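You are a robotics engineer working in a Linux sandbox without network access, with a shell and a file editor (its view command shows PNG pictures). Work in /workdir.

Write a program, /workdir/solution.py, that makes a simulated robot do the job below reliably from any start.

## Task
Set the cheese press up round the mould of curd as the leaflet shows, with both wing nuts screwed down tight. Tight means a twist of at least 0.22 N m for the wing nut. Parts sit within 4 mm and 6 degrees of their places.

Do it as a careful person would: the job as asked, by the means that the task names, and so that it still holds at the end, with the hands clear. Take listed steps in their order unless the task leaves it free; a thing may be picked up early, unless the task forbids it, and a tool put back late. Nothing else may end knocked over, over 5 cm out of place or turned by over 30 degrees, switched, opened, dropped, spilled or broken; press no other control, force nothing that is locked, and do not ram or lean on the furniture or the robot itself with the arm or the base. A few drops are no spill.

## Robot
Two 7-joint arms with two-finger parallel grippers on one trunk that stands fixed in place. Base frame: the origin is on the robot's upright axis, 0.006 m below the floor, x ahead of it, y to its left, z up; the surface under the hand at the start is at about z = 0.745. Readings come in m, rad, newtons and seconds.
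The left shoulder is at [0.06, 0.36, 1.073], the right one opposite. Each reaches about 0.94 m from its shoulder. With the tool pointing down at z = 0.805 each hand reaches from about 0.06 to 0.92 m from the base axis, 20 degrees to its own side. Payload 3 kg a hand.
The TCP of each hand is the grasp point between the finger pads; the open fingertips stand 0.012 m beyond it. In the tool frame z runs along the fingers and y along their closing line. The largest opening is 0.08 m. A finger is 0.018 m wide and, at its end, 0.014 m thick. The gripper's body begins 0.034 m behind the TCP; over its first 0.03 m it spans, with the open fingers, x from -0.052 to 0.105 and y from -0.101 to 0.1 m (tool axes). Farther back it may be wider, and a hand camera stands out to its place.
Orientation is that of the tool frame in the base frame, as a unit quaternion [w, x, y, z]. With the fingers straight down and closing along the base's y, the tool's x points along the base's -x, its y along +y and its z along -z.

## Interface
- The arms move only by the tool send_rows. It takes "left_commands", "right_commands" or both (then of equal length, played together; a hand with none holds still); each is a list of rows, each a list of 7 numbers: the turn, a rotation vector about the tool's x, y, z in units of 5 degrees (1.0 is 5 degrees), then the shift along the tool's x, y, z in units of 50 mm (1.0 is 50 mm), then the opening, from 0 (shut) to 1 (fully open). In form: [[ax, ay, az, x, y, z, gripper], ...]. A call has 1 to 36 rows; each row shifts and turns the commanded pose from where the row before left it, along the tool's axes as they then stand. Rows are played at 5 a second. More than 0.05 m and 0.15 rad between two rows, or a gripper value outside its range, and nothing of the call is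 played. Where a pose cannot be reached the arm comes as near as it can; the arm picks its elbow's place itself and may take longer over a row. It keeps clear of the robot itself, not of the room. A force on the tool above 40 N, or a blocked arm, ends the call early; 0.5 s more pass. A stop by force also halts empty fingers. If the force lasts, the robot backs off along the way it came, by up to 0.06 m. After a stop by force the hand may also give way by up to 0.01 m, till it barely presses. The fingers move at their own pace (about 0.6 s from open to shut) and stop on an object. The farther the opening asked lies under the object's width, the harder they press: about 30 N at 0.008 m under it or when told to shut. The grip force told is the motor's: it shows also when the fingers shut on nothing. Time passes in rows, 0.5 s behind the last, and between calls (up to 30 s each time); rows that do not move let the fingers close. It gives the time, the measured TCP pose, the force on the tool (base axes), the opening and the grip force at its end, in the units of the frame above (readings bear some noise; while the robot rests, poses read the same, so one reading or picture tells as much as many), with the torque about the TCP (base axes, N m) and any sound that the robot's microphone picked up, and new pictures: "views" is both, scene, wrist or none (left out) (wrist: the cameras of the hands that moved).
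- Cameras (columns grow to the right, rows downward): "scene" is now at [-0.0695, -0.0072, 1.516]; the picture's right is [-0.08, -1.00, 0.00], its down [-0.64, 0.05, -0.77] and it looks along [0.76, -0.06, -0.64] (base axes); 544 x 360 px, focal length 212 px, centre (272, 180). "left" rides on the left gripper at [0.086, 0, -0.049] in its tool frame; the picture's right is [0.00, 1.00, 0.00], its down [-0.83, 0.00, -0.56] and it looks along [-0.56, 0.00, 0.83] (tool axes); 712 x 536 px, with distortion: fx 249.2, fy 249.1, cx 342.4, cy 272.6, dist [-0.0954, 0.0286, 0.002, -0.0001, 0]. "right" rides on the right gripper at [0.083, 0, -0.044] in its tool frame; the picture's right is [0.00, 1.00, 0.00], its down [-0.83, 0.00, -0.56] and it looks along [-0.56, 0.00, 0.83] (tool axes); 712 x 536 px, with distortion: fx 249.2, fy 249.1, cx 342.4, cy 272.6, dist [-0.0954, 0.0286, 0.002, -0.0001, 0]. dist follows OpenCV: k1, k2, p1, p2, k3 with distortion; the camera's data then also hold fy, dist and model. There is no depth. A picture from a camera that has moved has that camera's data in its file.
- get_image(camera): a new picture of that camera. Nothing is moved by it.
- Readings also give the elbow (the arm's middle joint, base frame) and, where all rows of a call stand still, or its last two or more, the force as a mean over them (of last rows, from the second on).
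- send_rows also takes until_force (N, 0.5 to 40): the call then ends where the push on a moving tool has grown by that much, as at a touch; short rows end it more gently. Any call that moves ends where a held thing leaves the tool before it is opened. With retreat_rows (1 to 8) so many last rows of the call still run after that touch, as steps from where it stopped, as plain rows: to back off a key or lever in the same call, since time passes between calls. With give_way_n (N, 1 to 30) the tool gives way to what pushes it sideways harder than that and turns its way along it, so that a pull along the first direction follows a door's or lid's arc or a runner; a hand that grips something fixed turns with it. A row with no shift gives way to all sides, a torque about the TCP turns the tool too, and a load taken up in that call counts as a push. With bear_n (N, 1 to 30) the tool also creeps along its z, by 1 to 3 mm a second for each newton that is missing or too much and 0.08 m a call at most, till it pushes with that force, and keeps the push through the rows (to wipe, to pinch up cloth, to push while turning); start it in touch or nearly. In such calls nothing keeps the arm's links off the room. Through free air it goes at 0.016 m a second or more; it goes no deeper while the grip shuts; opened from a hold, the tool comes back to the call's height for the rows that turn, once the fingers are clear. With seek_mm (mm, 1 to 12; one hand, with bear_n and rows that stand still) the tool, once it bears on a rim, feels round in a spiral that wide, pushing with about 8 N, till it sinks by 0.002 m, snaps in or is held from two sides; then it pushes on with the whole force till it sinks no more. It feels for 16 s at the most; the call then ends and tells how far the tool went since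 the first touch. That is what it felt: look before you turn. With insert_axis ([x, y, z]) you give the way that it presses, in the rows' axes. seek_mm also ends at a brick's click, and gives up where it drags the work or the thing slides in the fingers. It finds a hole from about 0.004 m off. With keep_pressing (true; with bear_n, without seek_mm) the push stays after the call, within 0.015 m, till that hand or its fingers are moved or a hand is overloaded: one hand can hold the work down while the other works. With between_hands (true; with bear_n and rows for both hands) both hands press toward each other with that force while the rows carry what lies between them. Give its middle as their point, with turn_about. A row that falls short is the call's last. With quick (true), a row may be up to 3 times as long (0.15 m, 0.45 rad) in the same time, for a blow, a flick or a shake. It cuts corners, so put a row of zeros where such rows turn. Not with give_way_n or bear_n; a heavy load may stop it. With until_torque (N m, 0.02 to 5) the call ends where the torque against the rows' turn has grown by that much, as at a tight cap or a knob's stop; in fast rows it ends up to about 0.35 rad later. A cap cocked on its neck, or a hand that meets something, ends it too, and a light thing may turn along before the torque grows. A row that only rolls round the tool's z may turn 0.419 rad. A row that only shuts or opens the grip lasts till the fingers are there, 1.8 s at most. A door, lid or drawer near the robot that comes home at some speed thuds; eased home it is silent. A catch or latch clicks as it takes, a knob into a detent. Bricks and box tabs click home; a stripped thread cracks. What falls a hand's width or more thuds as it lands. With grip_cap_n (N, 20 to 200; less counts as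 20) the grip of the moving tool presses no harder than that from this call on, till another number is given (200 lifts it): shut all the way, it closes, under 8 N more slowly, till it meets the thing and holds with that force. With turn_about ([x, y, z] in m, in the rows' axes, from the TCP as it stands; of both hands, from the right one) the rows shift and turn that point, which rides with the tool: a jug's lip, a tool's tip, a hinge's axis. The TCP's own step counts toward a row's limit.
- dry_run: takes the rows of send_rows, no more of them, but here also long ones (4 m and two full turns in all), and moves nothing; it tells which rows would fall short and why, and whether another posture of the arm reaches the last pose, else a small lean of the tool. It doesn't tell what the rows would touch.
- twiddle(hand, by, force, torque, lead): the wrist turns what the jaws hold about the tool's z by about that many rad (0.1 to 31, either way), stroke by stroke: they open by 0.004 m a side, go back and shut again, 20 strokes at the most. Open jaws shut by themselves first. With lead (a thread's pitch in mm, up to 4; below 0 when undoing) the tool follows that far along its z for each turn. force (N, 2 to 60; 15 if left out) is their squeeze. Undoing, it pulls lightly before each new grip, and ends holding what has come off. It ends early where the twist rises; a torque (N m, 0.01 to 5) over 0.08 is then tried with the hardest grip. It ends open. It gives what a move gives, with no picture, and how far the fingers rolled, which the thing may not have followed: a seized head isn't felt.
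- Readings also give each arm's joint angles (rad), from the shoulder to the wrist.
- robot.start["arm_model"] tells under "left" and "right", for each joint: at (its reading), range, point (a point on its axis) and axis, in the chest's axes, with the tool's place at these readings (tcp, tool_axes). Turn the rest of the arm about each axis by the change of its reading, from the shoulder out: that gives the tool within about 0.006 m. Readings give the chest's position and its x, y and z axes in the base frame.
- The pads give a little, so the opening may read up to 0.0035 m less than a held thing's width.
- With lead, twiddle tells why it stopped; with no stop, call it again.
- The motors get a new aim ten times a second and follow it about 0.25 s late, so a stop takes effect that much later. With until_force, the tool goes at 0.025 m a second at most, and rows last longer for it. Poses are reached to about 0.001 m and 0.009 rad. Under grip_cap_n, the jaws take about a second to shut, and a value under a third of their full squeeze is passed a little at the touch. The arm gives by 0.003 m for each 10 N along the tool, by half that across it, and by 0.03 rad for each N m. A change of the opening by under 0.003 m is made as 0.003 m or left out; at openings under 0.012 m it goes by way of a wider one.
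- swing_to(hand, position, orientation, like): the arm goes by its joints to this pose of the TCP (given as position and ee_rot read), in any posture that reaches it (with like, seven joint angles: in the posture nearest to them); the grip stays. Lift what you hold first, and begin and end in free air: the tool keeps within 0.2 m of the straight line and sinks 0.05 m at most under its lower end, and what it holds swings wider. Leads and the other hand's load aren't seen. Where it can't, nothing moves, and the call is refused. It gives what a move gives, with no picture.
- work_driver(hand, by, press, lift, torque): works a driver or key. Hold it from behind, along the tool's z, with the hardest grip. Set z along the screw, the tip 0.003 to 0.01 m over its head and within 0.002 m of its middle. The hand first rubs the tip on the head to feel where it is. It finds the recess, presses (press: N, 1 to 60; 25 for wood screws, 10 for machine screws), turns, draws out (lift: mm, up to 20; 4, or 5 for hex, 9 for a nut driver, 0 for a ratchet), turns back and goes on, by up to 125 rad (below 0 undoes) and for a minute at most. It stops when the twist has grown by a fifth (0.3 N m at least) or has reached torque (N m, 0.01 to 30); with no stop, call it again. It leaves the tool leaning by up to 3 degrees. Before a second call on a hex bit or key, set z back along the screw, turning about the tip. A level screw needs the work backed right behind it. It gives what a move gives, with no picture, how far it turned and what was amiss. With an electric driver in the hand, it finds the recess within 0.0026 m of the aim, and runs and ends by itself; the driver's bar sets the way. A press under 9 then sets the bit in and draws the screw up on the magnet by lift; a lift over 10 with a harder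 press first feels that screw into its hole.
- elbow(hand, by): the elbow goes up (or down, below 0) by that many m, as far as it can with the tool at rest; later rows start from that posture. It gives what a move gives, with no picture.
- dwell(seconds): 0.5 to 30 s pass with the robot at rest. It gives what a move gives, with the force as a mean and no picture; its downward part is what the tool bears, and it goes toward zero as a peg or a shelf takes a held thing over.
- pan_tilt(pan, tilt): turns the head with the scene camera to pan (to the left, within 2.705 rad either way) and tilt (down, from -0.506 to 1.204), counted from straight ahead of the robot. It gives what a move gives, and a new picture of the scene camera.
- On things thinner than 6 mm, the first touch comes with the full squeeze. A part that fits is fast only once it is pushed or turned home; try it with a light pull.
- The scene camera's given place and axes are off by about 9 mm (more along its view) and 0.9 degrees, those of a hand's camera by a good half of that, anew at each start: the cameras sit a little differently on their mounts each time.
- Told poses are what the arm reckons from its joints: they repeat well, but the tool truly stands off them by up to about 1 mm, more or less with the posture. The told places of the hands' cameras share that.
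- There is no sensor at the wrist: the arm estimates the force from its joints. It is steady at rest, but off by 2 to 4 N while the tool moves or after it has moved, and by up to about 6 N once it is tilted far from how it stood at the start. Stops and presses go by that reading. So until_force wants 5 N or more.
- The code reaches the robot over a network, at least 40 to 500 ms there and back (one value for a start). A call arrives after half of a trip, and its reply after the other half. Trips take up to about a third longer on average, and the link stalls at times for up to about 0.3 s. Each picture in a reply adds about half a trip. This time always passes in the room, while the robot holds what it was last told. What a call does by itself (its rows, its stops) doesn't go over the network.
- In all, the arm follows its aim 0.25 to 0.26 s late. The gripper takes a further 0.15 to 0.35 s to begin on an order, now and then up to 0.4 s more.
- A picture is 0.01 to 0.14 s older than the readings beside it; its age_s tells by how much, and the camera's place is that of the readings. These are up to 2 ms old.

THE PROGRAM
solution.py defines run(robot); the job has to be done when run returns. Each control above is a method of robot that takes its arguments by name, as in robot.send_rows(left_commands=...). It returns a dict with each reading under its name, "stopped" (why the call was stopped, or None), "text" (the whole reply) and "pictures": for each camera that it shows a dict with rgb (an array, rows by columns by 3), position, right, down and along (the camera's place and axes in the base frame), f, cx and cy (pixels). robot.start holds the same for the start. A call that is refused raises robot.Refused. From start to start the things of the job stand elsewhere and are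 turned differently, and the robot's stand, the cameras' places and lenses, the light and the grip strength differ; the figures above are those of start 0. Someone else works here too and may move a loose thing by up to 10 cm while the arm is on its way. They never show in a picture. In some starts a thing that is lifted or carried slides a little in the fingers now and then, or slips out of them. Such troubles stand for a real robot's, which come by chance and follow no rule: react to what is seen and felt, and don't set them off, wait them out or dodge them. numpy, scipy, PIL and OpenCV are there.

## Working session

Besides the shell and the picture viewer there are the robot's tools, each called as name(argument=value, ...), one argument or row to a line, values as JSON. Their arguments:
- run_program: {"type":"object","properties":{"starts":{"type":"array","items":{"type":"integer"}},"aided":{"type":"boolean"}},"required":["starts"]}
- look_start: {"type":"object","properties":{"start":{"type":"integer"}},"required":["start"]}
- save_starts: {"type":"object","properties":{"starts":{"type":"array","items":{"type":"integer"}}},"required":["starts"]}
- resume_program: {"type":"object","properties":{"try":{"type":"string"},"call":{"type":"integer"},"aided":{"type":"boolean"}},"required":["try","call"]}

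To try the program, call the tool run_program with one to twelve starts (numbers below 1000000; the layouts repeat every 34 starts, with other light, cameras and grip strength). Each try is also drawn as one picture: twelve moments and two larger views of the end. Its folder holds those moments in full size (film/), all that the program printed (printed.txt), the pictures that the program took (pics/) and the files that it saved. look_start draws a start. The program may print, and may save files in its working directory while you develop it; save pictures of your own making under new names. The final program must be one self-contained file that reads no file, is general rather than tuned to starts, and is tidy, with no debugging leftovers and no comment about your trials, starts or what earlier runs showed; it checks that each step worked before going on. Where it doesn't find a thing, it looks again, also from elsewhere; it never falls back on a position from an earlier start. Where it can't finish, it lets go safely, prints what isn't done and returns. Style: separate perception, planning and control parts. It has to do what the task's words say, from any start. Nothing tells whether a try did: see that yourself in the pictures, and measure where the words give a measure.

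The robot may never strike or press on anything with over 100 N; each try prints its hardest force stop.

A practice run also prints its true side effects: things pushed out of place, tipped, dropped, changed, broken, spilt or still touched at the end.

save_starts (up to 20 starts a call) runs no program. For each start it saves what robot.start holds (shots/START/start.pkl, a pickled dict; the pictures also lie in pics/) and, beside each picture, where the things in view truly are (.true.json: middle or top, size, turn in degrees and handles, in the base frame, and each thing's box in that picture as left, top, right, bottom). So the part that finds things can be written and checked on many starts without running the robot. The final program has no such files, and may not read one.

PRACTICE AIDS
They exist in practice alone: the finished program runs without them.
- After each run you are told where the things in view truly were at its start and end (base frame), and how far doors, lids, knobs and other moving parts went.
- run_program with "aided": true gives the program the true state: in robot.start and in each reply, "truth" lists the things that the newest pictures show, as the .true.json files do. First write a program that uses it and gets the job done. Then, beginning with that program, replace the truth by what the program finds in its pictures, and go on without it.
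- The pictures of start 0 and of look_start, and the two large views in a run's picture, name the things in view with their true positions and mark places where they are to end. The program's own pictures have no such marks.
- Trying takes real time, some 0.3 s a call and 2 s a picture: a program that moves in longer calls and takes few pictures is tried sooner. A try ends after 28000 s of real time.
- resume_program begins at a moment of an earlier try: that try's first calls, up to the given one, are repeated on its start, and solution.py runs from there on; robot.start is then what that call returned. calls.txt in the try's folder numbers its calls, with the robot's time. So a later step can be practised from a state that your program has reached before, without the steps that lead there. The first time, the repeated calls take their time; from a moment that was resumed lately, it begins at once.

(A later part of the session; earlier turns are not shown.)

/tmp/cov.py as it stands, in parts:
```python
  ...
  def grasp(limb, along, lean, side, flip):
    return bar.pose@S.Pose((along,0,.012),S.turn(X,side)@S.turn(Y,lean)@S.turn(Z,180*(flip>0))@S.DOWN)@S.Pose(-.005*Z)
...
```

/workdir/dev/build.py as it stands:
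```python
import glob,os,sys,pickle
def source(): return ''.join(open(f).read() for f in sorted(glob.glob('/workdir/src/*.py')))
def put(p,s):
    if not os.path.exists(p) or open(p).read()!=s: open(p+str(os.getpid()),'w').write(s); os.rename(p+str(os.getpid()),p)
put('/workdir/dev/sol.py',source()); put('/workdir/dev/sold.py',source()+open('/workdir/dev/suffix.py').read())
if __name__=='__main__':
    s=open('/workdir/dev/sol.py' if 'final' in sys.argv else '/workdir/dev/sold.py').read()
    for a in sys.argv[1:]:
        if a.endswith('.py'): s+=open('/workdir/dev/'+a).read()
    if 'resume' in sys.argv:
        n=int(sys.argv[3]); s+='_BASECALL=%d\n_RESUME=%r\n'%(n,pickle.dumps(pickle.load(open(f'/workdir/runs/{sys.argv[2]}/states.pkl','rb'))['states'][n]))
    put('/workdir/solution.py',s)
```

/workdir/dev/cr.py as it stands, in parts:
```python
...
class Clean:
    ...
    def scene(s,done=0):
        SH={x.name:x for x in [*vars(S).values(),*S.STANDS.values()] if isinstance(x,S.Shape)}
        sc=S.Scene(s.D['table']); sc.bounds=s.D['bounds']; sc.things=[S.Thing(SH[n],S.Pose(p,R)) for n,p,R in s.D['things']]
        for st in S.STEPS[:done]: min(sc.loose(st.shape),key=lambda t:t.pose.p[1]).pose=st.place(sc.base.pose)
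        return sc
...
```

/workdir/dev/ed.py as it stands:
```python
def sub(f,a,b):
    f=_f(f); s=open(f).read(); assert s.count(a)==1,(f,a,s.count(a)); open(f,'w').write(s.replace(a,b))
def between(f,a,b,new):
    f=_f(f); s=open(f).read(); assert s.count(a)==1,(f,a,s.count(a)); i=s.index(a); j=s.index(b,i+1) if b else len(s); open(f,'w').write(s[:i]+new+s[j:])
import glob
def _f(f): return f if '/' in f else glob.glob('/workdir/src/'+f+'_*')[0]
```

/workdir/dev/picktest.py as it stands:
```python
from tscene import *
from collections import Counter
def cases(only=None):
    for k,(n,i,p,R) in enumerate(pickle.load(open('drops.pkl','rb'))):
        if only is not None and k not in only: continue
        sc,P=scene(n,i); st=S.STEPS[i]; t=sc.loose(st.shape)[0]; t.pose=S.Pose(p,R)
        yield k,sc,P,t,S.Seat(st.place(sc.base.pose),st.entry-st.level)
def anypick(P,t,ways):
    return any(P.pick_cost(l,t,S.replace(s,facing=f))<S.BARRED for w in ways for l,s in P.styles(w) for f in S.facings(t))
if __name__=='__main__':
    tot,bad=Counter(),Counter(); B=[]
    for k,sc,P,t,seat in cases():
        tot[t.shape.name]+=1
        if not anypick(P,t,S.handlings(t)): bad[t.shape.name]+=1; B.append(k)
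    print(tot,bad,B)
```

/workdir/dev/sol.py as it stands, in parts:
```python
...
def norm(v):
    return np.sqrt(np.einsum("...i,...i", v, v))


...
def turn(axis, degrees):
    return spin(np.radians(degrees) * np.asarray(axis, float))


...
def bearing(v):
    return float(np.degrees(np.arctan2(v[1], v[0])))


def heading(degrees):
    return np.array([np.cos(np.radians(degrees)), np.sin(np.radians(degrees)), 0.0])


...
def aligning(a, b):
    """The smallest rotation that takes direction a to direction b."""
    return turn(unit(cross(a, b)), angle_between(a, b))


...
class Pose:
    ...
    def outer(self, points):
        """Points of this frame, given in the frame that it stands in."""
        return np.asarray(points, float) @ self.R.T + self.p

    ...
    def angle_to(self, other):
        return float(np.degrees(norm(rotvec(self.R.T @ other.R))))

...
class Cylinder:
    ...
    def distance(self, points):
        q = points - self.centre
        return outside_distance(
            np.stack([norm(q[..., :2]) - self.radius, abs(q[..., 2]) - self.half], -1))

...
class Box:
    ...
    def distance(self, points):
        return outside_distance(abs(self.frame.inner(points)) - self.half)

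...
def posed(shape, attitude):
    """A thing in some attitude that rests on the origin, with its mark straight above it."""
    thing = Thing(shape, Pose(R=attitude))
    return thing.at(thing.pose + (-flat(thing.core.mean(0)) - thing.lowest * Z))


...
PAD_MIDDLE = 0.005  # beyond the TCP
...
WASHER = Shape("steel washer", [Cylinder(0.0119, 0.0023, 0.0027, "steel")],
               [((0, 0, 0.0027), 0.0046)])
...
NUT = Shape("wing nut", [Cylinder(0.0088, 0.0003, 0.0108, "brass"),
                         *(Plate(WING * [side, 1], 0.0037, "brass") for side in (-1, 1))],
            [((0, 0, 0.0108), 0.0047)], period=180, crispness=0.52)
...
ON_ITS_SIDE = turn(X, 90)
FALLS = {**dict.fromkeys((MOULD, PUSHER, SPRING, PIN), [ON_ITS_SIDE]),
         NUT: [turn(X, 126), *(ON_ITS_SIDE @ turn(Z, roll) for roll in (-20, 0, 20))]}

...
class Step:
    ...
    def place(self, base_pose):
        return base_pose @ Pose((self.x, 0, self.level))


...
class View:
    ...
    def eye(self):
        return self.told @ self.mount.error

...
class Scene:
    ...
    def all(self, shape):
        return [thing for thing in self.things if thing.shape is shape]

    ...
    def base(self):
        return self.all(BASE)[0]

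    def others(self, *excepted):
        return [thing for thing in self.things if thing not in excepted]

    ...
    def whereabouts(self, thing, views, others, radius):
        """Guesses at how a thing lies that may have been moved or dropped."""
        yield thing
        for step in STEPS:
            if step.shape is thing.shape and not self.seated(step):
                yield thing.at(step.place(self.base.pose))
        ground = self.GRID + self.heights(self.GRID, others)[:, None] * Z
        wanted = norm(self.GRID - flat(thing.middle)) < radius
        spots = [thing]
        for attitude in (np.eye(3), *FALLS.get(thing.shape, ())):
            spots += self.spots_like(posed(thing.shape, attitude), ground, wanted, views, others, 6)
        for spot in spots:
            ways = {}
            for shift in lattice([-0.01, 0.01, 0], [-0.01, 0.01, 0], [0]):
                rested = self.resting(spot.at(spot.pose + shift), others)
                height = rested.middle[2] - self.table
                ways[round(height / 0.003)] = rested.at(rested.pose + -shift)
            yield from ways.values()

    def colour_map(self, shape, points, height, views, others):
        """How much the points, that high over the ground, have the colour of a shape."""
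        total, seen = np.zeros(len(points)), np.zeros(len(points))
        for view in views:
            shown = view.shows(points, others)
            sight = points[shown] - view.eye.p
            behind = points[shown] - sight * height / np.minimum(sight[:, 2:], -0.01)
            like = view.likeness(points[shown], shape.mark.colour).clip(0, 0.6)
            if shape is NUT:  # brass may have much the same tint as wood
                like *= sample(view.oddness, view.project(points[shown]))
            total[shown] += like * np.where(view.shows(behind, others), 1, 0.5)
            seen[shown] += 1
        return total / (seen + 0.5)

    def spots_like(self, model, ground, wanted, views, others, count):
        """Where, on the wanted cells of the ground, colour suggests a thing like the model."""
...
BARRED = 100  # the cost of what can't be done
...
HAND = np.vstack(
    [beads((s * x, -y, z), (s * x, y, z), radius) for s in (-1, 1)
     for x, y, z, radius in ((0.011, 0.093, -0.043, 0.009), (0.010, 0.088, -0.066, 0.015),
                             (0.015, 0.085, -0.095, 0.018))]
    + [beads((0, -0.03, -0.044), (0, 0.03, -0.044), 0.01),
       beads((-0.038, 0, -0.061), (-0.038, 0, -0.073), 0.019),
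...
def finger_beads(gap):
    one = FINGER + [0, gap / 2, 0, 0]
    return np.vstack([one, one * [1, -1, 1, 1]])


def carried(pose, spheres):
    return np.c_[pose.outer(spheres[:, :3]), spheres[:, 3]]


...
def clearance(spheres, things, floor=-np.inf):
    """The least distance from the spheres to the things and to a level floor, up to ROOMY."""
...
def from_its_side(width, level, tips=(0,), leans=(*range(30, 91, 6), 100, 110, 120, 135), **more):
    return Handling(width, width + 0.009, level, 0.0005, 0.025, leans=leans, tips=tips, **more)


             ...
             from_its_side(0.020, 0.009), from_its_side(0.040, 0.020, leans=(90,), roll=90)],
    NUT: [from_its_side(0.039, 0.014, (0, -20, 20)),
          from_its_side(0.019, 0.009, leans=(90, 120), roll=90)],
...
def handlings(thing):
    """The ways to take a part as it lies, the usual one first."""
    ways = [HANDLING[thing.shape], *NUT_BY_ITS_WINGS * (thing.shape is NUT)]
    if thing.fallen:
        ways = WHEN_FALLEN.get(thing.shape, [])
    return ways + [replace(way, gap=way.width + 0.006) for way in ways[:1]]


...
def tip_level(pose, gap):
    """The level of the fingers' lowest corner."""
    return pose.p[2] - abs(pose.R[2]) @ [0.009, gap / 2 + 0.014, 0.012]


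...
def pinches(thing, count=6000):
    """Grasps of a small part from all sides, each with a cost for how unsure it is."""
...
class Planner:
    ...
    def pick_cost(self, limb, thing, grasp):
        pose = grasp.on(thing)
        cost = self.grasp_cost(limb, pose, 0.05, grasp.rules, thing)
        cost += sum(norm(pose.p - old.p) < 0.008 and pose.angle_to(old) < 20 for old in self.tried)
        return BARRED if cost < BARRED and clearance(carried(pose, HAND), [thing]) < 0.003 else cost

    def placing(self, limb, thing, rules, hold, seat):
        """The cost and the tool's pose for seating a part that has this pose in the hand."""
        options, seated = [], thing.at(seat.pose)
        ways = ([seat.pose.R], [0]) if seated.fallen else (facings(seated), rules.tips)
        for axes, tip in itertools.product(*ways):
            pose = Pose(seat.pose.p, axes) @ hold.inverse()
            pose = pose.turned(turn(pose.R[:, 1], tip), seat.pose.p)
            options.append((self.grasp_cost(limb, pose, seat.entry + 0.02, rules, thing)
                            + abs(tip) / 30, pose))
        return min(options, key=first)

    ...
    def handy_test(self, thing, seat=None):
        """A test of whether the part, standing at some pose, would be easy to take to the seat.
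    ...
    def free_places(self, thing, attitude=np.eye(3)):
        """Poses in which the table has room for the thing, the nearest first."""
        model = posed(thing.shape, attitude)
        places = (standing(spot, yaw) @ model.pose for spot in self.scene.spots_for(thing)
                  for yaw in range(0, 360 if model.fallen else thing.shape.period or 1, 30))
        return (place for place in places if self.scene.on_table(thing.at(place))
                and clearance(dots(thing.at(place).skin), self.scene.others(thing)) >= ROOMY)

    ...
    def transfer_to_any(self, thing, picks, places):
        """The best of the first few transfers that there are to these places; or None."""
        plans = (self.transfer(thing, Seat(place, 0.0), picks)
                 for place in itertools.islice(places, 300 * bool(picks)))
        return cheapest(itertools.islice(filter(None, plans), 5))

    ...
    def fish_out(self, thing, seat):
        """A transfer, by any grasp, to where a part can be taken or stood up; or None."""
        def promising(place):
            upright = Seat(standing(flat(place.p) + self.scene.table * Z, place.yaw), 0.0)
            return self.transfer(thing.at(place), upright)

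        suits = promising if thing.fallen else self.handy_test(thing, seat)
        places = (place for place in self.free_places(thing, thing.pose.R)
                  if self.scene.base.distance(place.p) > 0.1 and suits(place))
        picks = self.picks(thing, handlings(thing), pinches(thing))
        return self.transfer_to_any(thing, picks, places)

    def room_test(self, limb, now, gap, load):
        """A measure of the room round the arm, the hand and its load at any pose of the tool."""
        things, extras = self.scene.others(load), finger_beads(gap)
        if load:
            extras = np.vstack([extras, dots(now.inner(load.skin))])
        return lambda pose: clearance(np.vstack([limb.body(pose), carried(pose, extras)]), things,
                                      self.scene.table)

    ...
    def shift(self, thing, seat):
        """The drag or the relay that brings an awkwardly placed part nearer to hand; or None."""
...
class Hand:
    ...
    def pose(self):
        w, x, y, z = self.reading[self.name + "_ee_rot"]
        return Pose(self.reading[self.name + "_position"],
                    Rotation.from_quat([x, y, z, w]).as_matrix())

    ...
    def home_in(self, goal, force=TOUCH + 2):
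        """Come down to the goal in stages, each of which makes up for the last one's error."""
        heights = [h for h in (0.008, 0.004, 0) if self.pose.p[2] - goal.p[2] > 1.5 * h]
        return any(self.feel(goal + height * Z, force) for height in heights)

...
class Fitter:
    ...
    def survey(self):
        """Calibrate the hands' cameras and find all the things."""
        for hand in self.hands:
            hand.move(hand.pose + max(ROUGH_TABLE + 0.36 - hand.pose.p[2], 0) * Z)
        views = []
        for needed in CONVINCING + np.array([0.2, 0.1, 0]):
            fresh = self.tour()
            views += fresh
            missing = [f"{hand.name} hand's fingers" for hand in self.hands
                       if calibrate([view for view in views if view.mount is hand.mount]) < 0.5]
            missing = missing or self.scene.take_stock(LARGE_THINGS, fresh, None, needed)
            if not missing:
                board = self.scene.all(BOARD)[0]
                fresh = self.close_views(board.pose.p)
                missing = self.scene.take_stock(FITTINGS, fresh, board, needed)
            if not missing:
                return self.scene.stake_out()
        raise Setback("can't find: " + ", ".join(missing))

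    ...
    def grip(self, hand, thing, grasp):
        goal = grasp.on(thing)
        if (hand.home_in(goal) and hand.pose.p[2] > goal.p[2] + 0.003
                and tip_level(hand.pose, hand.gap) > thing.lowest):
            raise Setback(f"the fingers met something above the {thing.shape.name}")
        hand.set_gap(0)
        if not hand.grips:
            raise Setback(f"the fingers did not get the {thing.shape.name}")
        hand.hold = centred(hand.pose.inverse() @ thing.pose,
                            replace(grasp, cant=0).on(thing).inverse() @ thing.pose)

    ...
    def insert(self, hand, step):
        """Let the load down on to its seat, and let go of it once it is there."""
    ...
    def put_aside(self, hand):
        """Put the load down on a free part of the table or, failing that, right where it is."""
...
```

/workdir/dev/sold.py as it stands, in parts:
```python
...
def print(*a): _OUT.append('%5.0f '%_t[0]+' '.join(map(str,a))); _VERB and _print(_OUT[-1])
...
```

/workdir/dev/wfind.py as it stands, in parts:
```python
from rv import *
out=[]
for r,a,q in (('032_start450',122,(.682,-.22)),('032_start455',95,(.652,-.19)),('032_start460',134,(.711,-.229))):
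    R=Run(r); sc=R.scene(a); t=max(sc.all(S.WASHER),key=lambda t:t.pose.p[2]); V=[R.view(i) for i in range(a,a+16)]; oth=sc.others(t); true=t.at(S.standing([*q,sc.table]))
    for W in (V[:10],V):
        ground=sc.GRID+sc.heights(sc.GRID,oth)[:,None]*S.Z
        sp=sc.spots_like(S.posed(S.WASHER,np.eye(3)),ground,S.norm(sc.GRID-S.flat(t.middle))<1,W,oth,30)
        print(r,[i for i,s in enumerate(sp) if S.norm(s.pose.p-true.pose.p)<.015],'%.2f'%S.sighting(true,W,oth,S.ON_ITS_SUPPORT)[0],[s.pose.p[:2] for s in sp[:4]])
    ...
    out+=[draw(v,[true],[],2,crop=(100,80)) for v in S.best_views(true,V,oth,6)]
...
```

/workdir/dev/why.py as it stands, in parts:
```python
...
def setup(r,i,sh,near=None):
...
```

```bash
cd /workdir/dev && python - <<'E'
from ed import *
between('e','        suits = promising if thing.fallen','    def room_test','''        def places(attitude):
            return (place for place in self.free_places(thing, attitude)
                    if self.scene.base.distance(place.p) > 0.1 and suits(place))

        suits = promising if thing.fallen else self.handy_test(thing, seat)
        picks, axis = self.picks(thing, handlings(thing), pinches(thing)), thing.pose.R[:, 2]
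        levelled = aligning(axis, heading(bearing(axis))) @ thing.pose.R
        plan = thing.fallen and self.transfer_to_any(thing, picks, places(levelled))
        return plan or self.transfer_to_any(thing, picks, places(thing.pose.R))

''')
sub('b','''NUT: [turn(X, 126), *(ON_ITS_SIDE @ turn(Z, roll) for roll in (-20, 0, 20))]}''','''NUT: [turn(X, 126), turn(X, 179),
               *(ON_ITS_SIDE @ turn(Z, roll) for roll in (-20, 0, 20))]}''')
sub('e','NUT: [from_its_side(0.039, 0.014, (0, -20, 20)),','NUT: [from_its_side(0.039, 0.014, (0, -20, 20), give=0.025),')
between('e','        cost += sum(norm(pose.p - old.p)','    def placing','''        again = sum(norm(pose.p - old.p) < 0.008 and pose.angle_to(old) < 20 for old in self.tried)
        cost += again
        if thing.fallen and cost < BARRED:  # it may lie against a ledge that would stop a finger
            fingers = carried(pose + 0.002 * Z, finger_beads(grasp.rules.gap))
            cost += 2 * again + 4 * (clearance(fingers, self.scene.others(thing)) < 0)
        return BARRED if cost < BARRED and clearance(carried(pose, HAND), [thing]) < 0.003 else cost

''')
sub('f','''        if (hand.home_in(goal) and hand.pose.p[2] > goal.p[2] + 0.003
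                and tip_level(hand.pose, hand.gap) > thing.lowest):''','''        deep_enough = goal.outer(PAD_MIDDLE * Z)[2] + 0.003 if thing.fallen else thing.lowest
        if (hand.home_in(goal) and hand.pose.p[2] > goal.p[2] + 0.003
                and tip_level(hand.pose, hand.gap) > deep_enough):''')
sub('f','''        for hand in self.hands:
            if hand.load:
                self.put_aside(hand)''','''        for hand in sorted(self.hands, key=lambda hand: hand.pose.p[2]):
            if hand.load:
                self.put_aside(hand)''')
E
python build.py; echo before; timeout 500 python wfind.py | grep -v '^   '
python - <<'E'
from ed import *
sub('d','''            if shape is NUT:  # brass may have much the same tint as wood''','''            if shape in (NUT, WASHER):  # their tints may be much those of the wood or the table''')
E
python build.py; echo after; timeout 500 python wfind.py | grep -v '^   '; cat t7.py; cat fulltest.py
```

```text
before
032_start450 [] 1.06 [array([1.12, 0.09]), array([ 1.08, -0.19]), array([ 0.57, -0.28]), array([ 0.56, -0.31])]
032_start450 [16] 0.99 [array([1.12, 0.09]), array([ 0.68, -0.27]), array([ 1.08, -0.19]), array([ 0.57, -0.29])]
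032_start455 [] 1.14 [array([ 0.68, -0.24]), array([ 1.05, -0.26]), array([ 1.05, -0.17]), array([ 0.98, -0.22])]
032_start455 [] 1.01 [array([ 0.68, -0.24]), array([ 1.05, -0.17]), array([ 1.05, -0.26]), array([ 0.98, -0.22])]
032_start460 [] 1.07 [array([ 0.71, -0.28]), array([ 1.12, -0.27]), array([ 0.69, -0.24]), array([ 0.65, -0.24])]
032_start460 [] 1.07 [array([ 0.71, -0.28]), array([ 0.6 , -0.32]), array([ 0.6 , -0.36]), array([ 0.6 , -0.29])]
after
032_start450 [] 1.06 [array([ 1.05, -0.27]), array([1.02, 0.13]), array([ 1.08, -0.27]), array([ 0.68, -0.27])]
032_start450 [6] 0.99 [array([ 1.05, -0.26]), array([1.02, 0.12]), array([ 0.68, -0.27]), array([ 1.07, -0.27])]
032_start455 [5] 1.14 [array([ 0.68, -0.24]), array([0.94, 0.1 ]), array([ 0.94, -0.3 ]), array([ 0.93, -0.16])]
032_start455 [6] 1.01 [array([ 0.68, -0.24]), array([ 0.94, -0.3 ]), array([0.94, 0.1 ]), array([ 0.93, -0.16])]
032_start460 [7] 1.07 [array([ 0.71, -0.28]), array([1.08, 0.14]), array([ 1.03, -0.25]), array([ 1.05, -0.26])]
032_start460 [6] 1.07 [array([ 0.71, -0.28]), array([1.08, 0.14]), array([ 1.03, -0.25]), array([ 1.05, -0.26])]
"whole survey on the views of real runs"
from rv import *
o0=S.sighting
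def sg(g,*a): f=o0(g,*a); log.append(f); return f
S.sighting=sg
for r in sys.argv[1:]:
    R=Run(r); V=[R.view(i) for i in range(10)]; T=[t for v in V for t in v.truth] or R.view(14).things; sc=S.Scene(.74); log=[]; t0=time.time()
    k=next(i for i in range(10,40) if S.norm(R.view(i).hand.pose.p[2]-.74)<.3) if 0 else next(i for i in range(10,40) if R.D['views'][i]['tool'][0][2]<1.05)
    miss=sc.take_stock(S.LARGE_THINGS,V); miss+=sc.take_stock(S.FITTINGS,[R.view(i) for i in range(k,k+3)],sc.all(S.BOARD)[0]); o=f'{r[4:]} {time.time()-t0:.0f}s {miss}'
    for sh,_,_ in S.LARGE_THINGS+S.FITTINGS:
        e=lambda t:min(S.norm((t.pose.p-x.pose.p)[:2]) for x in of(T,sh) or [t])*(sh is not S.LEAFLET)
        L=[f for f in log if f[1].shape is sh]; o+=' %s'%sh.name.split()[-1][:3]+''.join(' %d'%(100*q)+('@%d'%i)*(i>1)+'!'*int(e(t)>.004) for i,(q,t) in enumerate(L) if t in sc.things)+'(%d)'%(100*max([0]+[q for q,t in L if e(t)>.012]))
    print(o,flush=True)
from picktest import *
a=[int(x) for x in sys.argv[2:]]
only=set(range(*a)) if sys.argv[1]=='r' else set(a)
for k,sc,P,t,seat in cases(only):
    msg='%d %s %s:'%(k,t.shape.name.split()[-1],(1000*sc.base.pose.inner(t.middle)).round().astype(int)); ok=False
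    for _ in range(5):
        t0=time.time(); plan=not t.fallen and P.transfer(t,seat); last=plan and plan.cost<4.5
        d=plan if last else P.shift(t,seat)
        if not d and plan: d,last=plan,True
        if not d: msg+=' NONE %.0fs'%(time.time()-t0); break
        g=d.grasp.on(t); hold=g.inverse()@t.pose; c,e=P.placing(d.limb,t,d.grasp.rules,hold,d.seat); t1=time.time(); w=d.grasp.rules
        rest=P.rest_pose(d.limb); hv=g+.045*S.Z; sv=P.side_view(d.limb,rest,hv,w.gap)
        r0=P.route(d.limb,rest,sv,w.gap) and P.route(d.limb,sv,hv,w.gap)
        t.pose=(g+w.lift*S.Z)@hold; r=P.route(d.limb,g+w.lift*S.Z,e+(.018+d.seat.entry)*S.Z,w.width,t); t.pose=e@hold; t.pose=sc.resting(t,sc.others(t)).pose
        msg+=' [%s%s lean%d w%d c%.1f way %d%d ->%.0f %.0f+%.0fs]'%('RL'[d.limb.side>0],'p'*isinstance(d.grasp,S.Pinch),d.grasp.lean,1000*w.width,d.cost,len(r0 or []),len(r or []),t.pose.tilt*(not last),t1-t0,time.time()-t1)
        if not(r0 and r): msg+=' NOWAY'; break
        if last: ok=True; break
    print(msg,'OK' if ok else 'FAIL',flush=True)
```

```bash
cd /workdir/dev && grep -n "NUT, WASHER" ../src/*.py; grep -n "deep_enough\|levelled\|again" ../src/*.py; python - <<'E'
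from ed import *
sub('d','''        spots = [thing]
        for attitude in (np.eye(3), *FALLS.get(thing.shape, ())):
            spots += self.spots_like(posed(thing.shape, attitude), ground, wanted, views, others, 6)
''','''        spots, count = [thing], 16 if thing.shape is WASHER else 6  # much has the colour of steel
        for attitude in (np.eye(3), *FALLS.get(thing.shape, ())):
            model = posed(thing.shape, attitude)
            spots += self.spots_like(model, ground, wanted, views, others, count)
''')
E
python lint.py long; python build.py; ls ../runs | grep -E '^0(26|31|32)'; nproc
```

```text
../src/d_scene.py:281:            if shape in (NUT, WASHER):  # their tints may be much those of the wood or the table
../src/c_vision.py:7:# Tints against the grey table top in the same picture, and their spreads.
../src/e_planning.py:326:        again = sum(norm(pose.p - old.p) < 0.008 and pose.angle_to(old) < 20 for old in self.tried)
../src/e_planning.py:327:        cost += again
../src/e_planning.py:328:        if thing.fallen and cost < BARRED:  # it may lie against a ledge that would stop a finger
../src/e_planning.py:330:            cost += 2 * again + 4 * (clearance(fingers, self.scene.others(thing)) < 0)
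../src/e_planning.py:444:        levelled = aligning(axis, heading(bearing(axis))) @ thing.pose.R
../src/e_planning.py:445:        plan = thing.fallen and self.transfer_to_any(thing, picks, places(levelled))
../src/f_control.py:16:    """A step went wrong. It may be tried again after a new look."""
../src/f_control.py:125:        """Shut the jaws and open them again. Returns the twist about the upright that this made.
../src/f_control.py:316:        deep_enough = goal.outer(PAD_MIDDLE * Z)[2] + 0.003 if thing.fallen else thing.lowest
../src/f_control.py:318:                and tip_level(hand.pose, hand.gap) > deep_enough):
../src/f_control.py:553:                    print(f"Looking again: {setback}.")
026_start0
026_start1
026_start12
026_start2
026_start21
026_start23
026_start32
026_start33
026_start6
026_start7
026_start8
026_start9
031_start384
031_start391
031_start428
031_start430
031_start432
031_start433
031_start434
031_start435
031_start436
031_start437
031_start438
031_start439
032_start442
032_start446
032_start450
032_start455
032_start460
032_start466
2
```

```bash
cd /workdir/dev && (timeout 550 python t7.py 026_start0 026_start1 026_start12 026_start2 026_start21 026_start23 > /tmp/t7a.txt 2>&1 & timeout 550 python t7.py 026_start32 026_start33 026_start6 026_start7 026_start8 026_start9 > /tmp/t7b.txt 2>&1; wait); cat /tmp/t7a.txt /tmp/t7b.txt | sed -E 's/ bas .* pin/ pin/'
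```

```text
start0 50s [] pin 106(12) spr 109 112@2(0) was 113 118(14) nut 121 103(27)
start1 48s [] pin 112(8) spr 113 110(0) was 113 114(16) nut 105 103(22)
start12 48s [] pin 114(11) spr 110 108(0) was 115 112(15) nut 114 114(27)
start2 47s [] pin 109(7) spr 109 113(0) was 115 117(12) nut 108 95(27)
start21 47s [] pin 118(6) spr 114 111(0) was 114 120(14) nut 112 112(27)
start23 44s [] pin 127(12) spr 113 116(0) was 117 115(15) nut 103 108(16)
start32 50s [] pin 93(13) spr 107 111(0) was 114 113(18) nut 128 103(14)
start33 50s [] pin 106(5) spr 109 107(0) was 112 111(16) nut 105 94(27)
start6 47s [] pin 96(6) spr 100 95(0) was 112 110(16) nut 88 108@3(60)
start7 45s [] pin 113(5) spr 109 116(0) was 113 117(23) nut 112 123(24)
start8 46s [] pin 113(3) spr 116 115(0) was 116 118(17) nut 111 101@2(29)
start9 48s [] pin 101(7) spr 117 116(0) was 118 118(9) nut 120 108@2(26)
```

```bash
cd /workdir/dev && cat > /tmp/n455.py <<'E'
import sys; sys.path.insert(0,'/workdir/dev')
from why import *
for r,i,sh in (('032_start455',261,S.NUT),):
    sc,P,t,seat=setup(r,i,sh)
    t=max(sc.all(sh),key=lambda t:t.pose.tilt)
    t0=time.time(); d=P.shift(t,seat); print(r,t.pose.tilt,t.pose.p,d and (d.cost,d.grasp.lean,d.grasp.rules.width,d.seat.pose.tilt),time.time()-t0)
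E
(timeout 500 python /tmp/n455.py > /tmp/a.txt 2>&1; timeout 200 python fulltest.py l 103 >> /tmp/a.txt 2>&1) & timeout 520 python fulltest.py r 3 408 23 > /tmp/b.txt 2>&1; wait; cat /tmp/a.txt /tmp/b.txt | cut -c1-220
```

```text
032_start455 117.3291170938061 [0.76 0.24 0.76] (np.float64(2.152915724722129), 100, 0.039, 90.00000000000001) 10.394332885742188
3 spring [107  61  38]: [R lean-42 w20 c4.0 way 13 ->0 5+1s] [R lean0 w20 c2.7 way 13 ->0 0+0s] OK
26 block [-252  -62   19]: [L lean66 w40 c2.6 way 13 ->0 3+1s] [L lean0 w40 c0.4 way 13 ->0 0+4s] OK
49 block [-104   63   48]: [Lp lean39 w67 c6.5 way 11 ->90 9+0s] [L lean72 w40 c3.9 way 13 ->0 1+1s] [L lean0 w40 c0.4 way 13 ->0 0+4s] OK
72 block [-241   80   19]: [L lean66 w40 c2.9 way 13 ->0 2+0s] [L lean0 w40 c0.8 way 13 ->0 0+3s] OK
95 disc [-397  -56   15]: [L lean0 w22 c0.3 way 13 ->0 0+3s] OK
118 pin [ 86 -60  34]: [R lean-90 w7 c2.2 way 13 ->86 20+0s] [R lean60 w16 c3.3 way 13 ->0 4+0s] [R lean0 w16 c0.0 way 13 ->0 0+1s] OK
141 pin [247  57  10]: [R lean66 w16 c3.5 way 11 ->0 2+0s] [R lean0 w16 c0.0 way 13 ->0 0+1s] OK
164 pin [253 -62  14]: [R lean78 w16 c3.8 way 13 ->0 3+1s] [R lean0 w16 c0.0 way 13 ->0 0+1s] OK
187 nut [178  13   9]: [Rp lean-3 w35 c8.0 way 33 ->90 30+1s] [R lean-48 w39 c4.7 way 11 ->0 0+0s] [R lean0 w17 c0.3 way 33 ->0 0+1s] OK
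210 nut [137 -48   9]: [Rp lean-16 w40 c7.8 way 13 ->90 59+2s] [R lean66 w39 c5.5 way 11 ->0 1+0s] [R lean0 w17 c0.2 way 13 ->0 0+0s] OK
233 washer [140   1   1]: NONE 4s FAIL
256 spring [296  46  17]: [R lean100 w20 c2.4 way 13 ->90 28+1s] [R lean66 w20 c4.4 way 13 ->0 28+0s] [R lean-15 w20 c2.7 way 13 ->0 1+0s] OK
279 spring [190  39  10]: [R lean60 w20 c4.9 way 13 ->0 6+1s] [R lean-15 w20 c2.8 way 13 ->0 0+0s] OK
302 block [-315  -81   19]: [L lean66 w40 c2.0 way 13 ->0 2+1s] [L lean0 w40 c0.4 way 13 ->0 0+3s] OK
325 block [-260   74   19]: [L lean66 w40 c2.1 way 13 ->0 2+1s] [L lean0 w40 c0.4 way 13 ->0 0+5s] OK
348 block [-175  -72   19]: [L lean-90 w60 c2.0 way 13 ->90 16+0s] [L lean66 w40 c2.5 way 13 ->0 2+1s] [L lean0 w40 c0.8 way 13 ->0 0+3s] OK
371 disc [ 17 110  39]: [R lean45 w22 c4.5 way 13 ->0 1+3s] [L lean0 w22 c0.3 way 13 ->0 1+2s] OK
394 pin [148 -17  34]: [R lean-36 w7 c1.4 way 13 ->0 2+0s] [R lean-15 w16 c0.8 way 13 ->0 0+1s] OK
```

```bash
cd /workdir/dev && cp -r ../src ../data/src_033 && python lint.py long; python build.py final && cd .. && wc -l solution.py && head -40 solution.py && grep -n "open(\|pickle\|truth\|imwrite" solution.py; python -c "import solution"
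```

```text
2354 solution.py
"""Set the cheese press up round the mould of curd, in the order of its leaflet.

Tray, mould, follower, pusher, pressure bar, springs, top bar, washers, wing nuts, gauge pin.

The file has five parts: geometry, the shapes of the things, perception, planning and control.
Lengths are in metres and angles in degrees, unless a name says otherwise.
"""
import heapq
import itertools
from contextlib import contextmanager, suppress
from dataclasses import dataclass, replace
from functools import cached_property, lru_cache

import cv2
import numpy as np
from scipy.optimize import differential_evolution, least_squares, linprog
from scipy.spatial.transform import Rotation

# =====================================================================================
# Geometry
# =====================================================================================

X, Y, Z = np.eye(3)


def first(pair):
    return pair[0]


def norm(v):
    return np.sqrt(np.einsum("...i,...i", v, v))


def unit(v):
    return v / np.maximum(norm(v), 1e-12)[..., None]


def cross(a, b):
    (ax, ay, az), (bx, by, bz) = a, b
    return np.array([ay * bz - az * by, az * bx - ax * bz, ax * by - ay * bx])
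```

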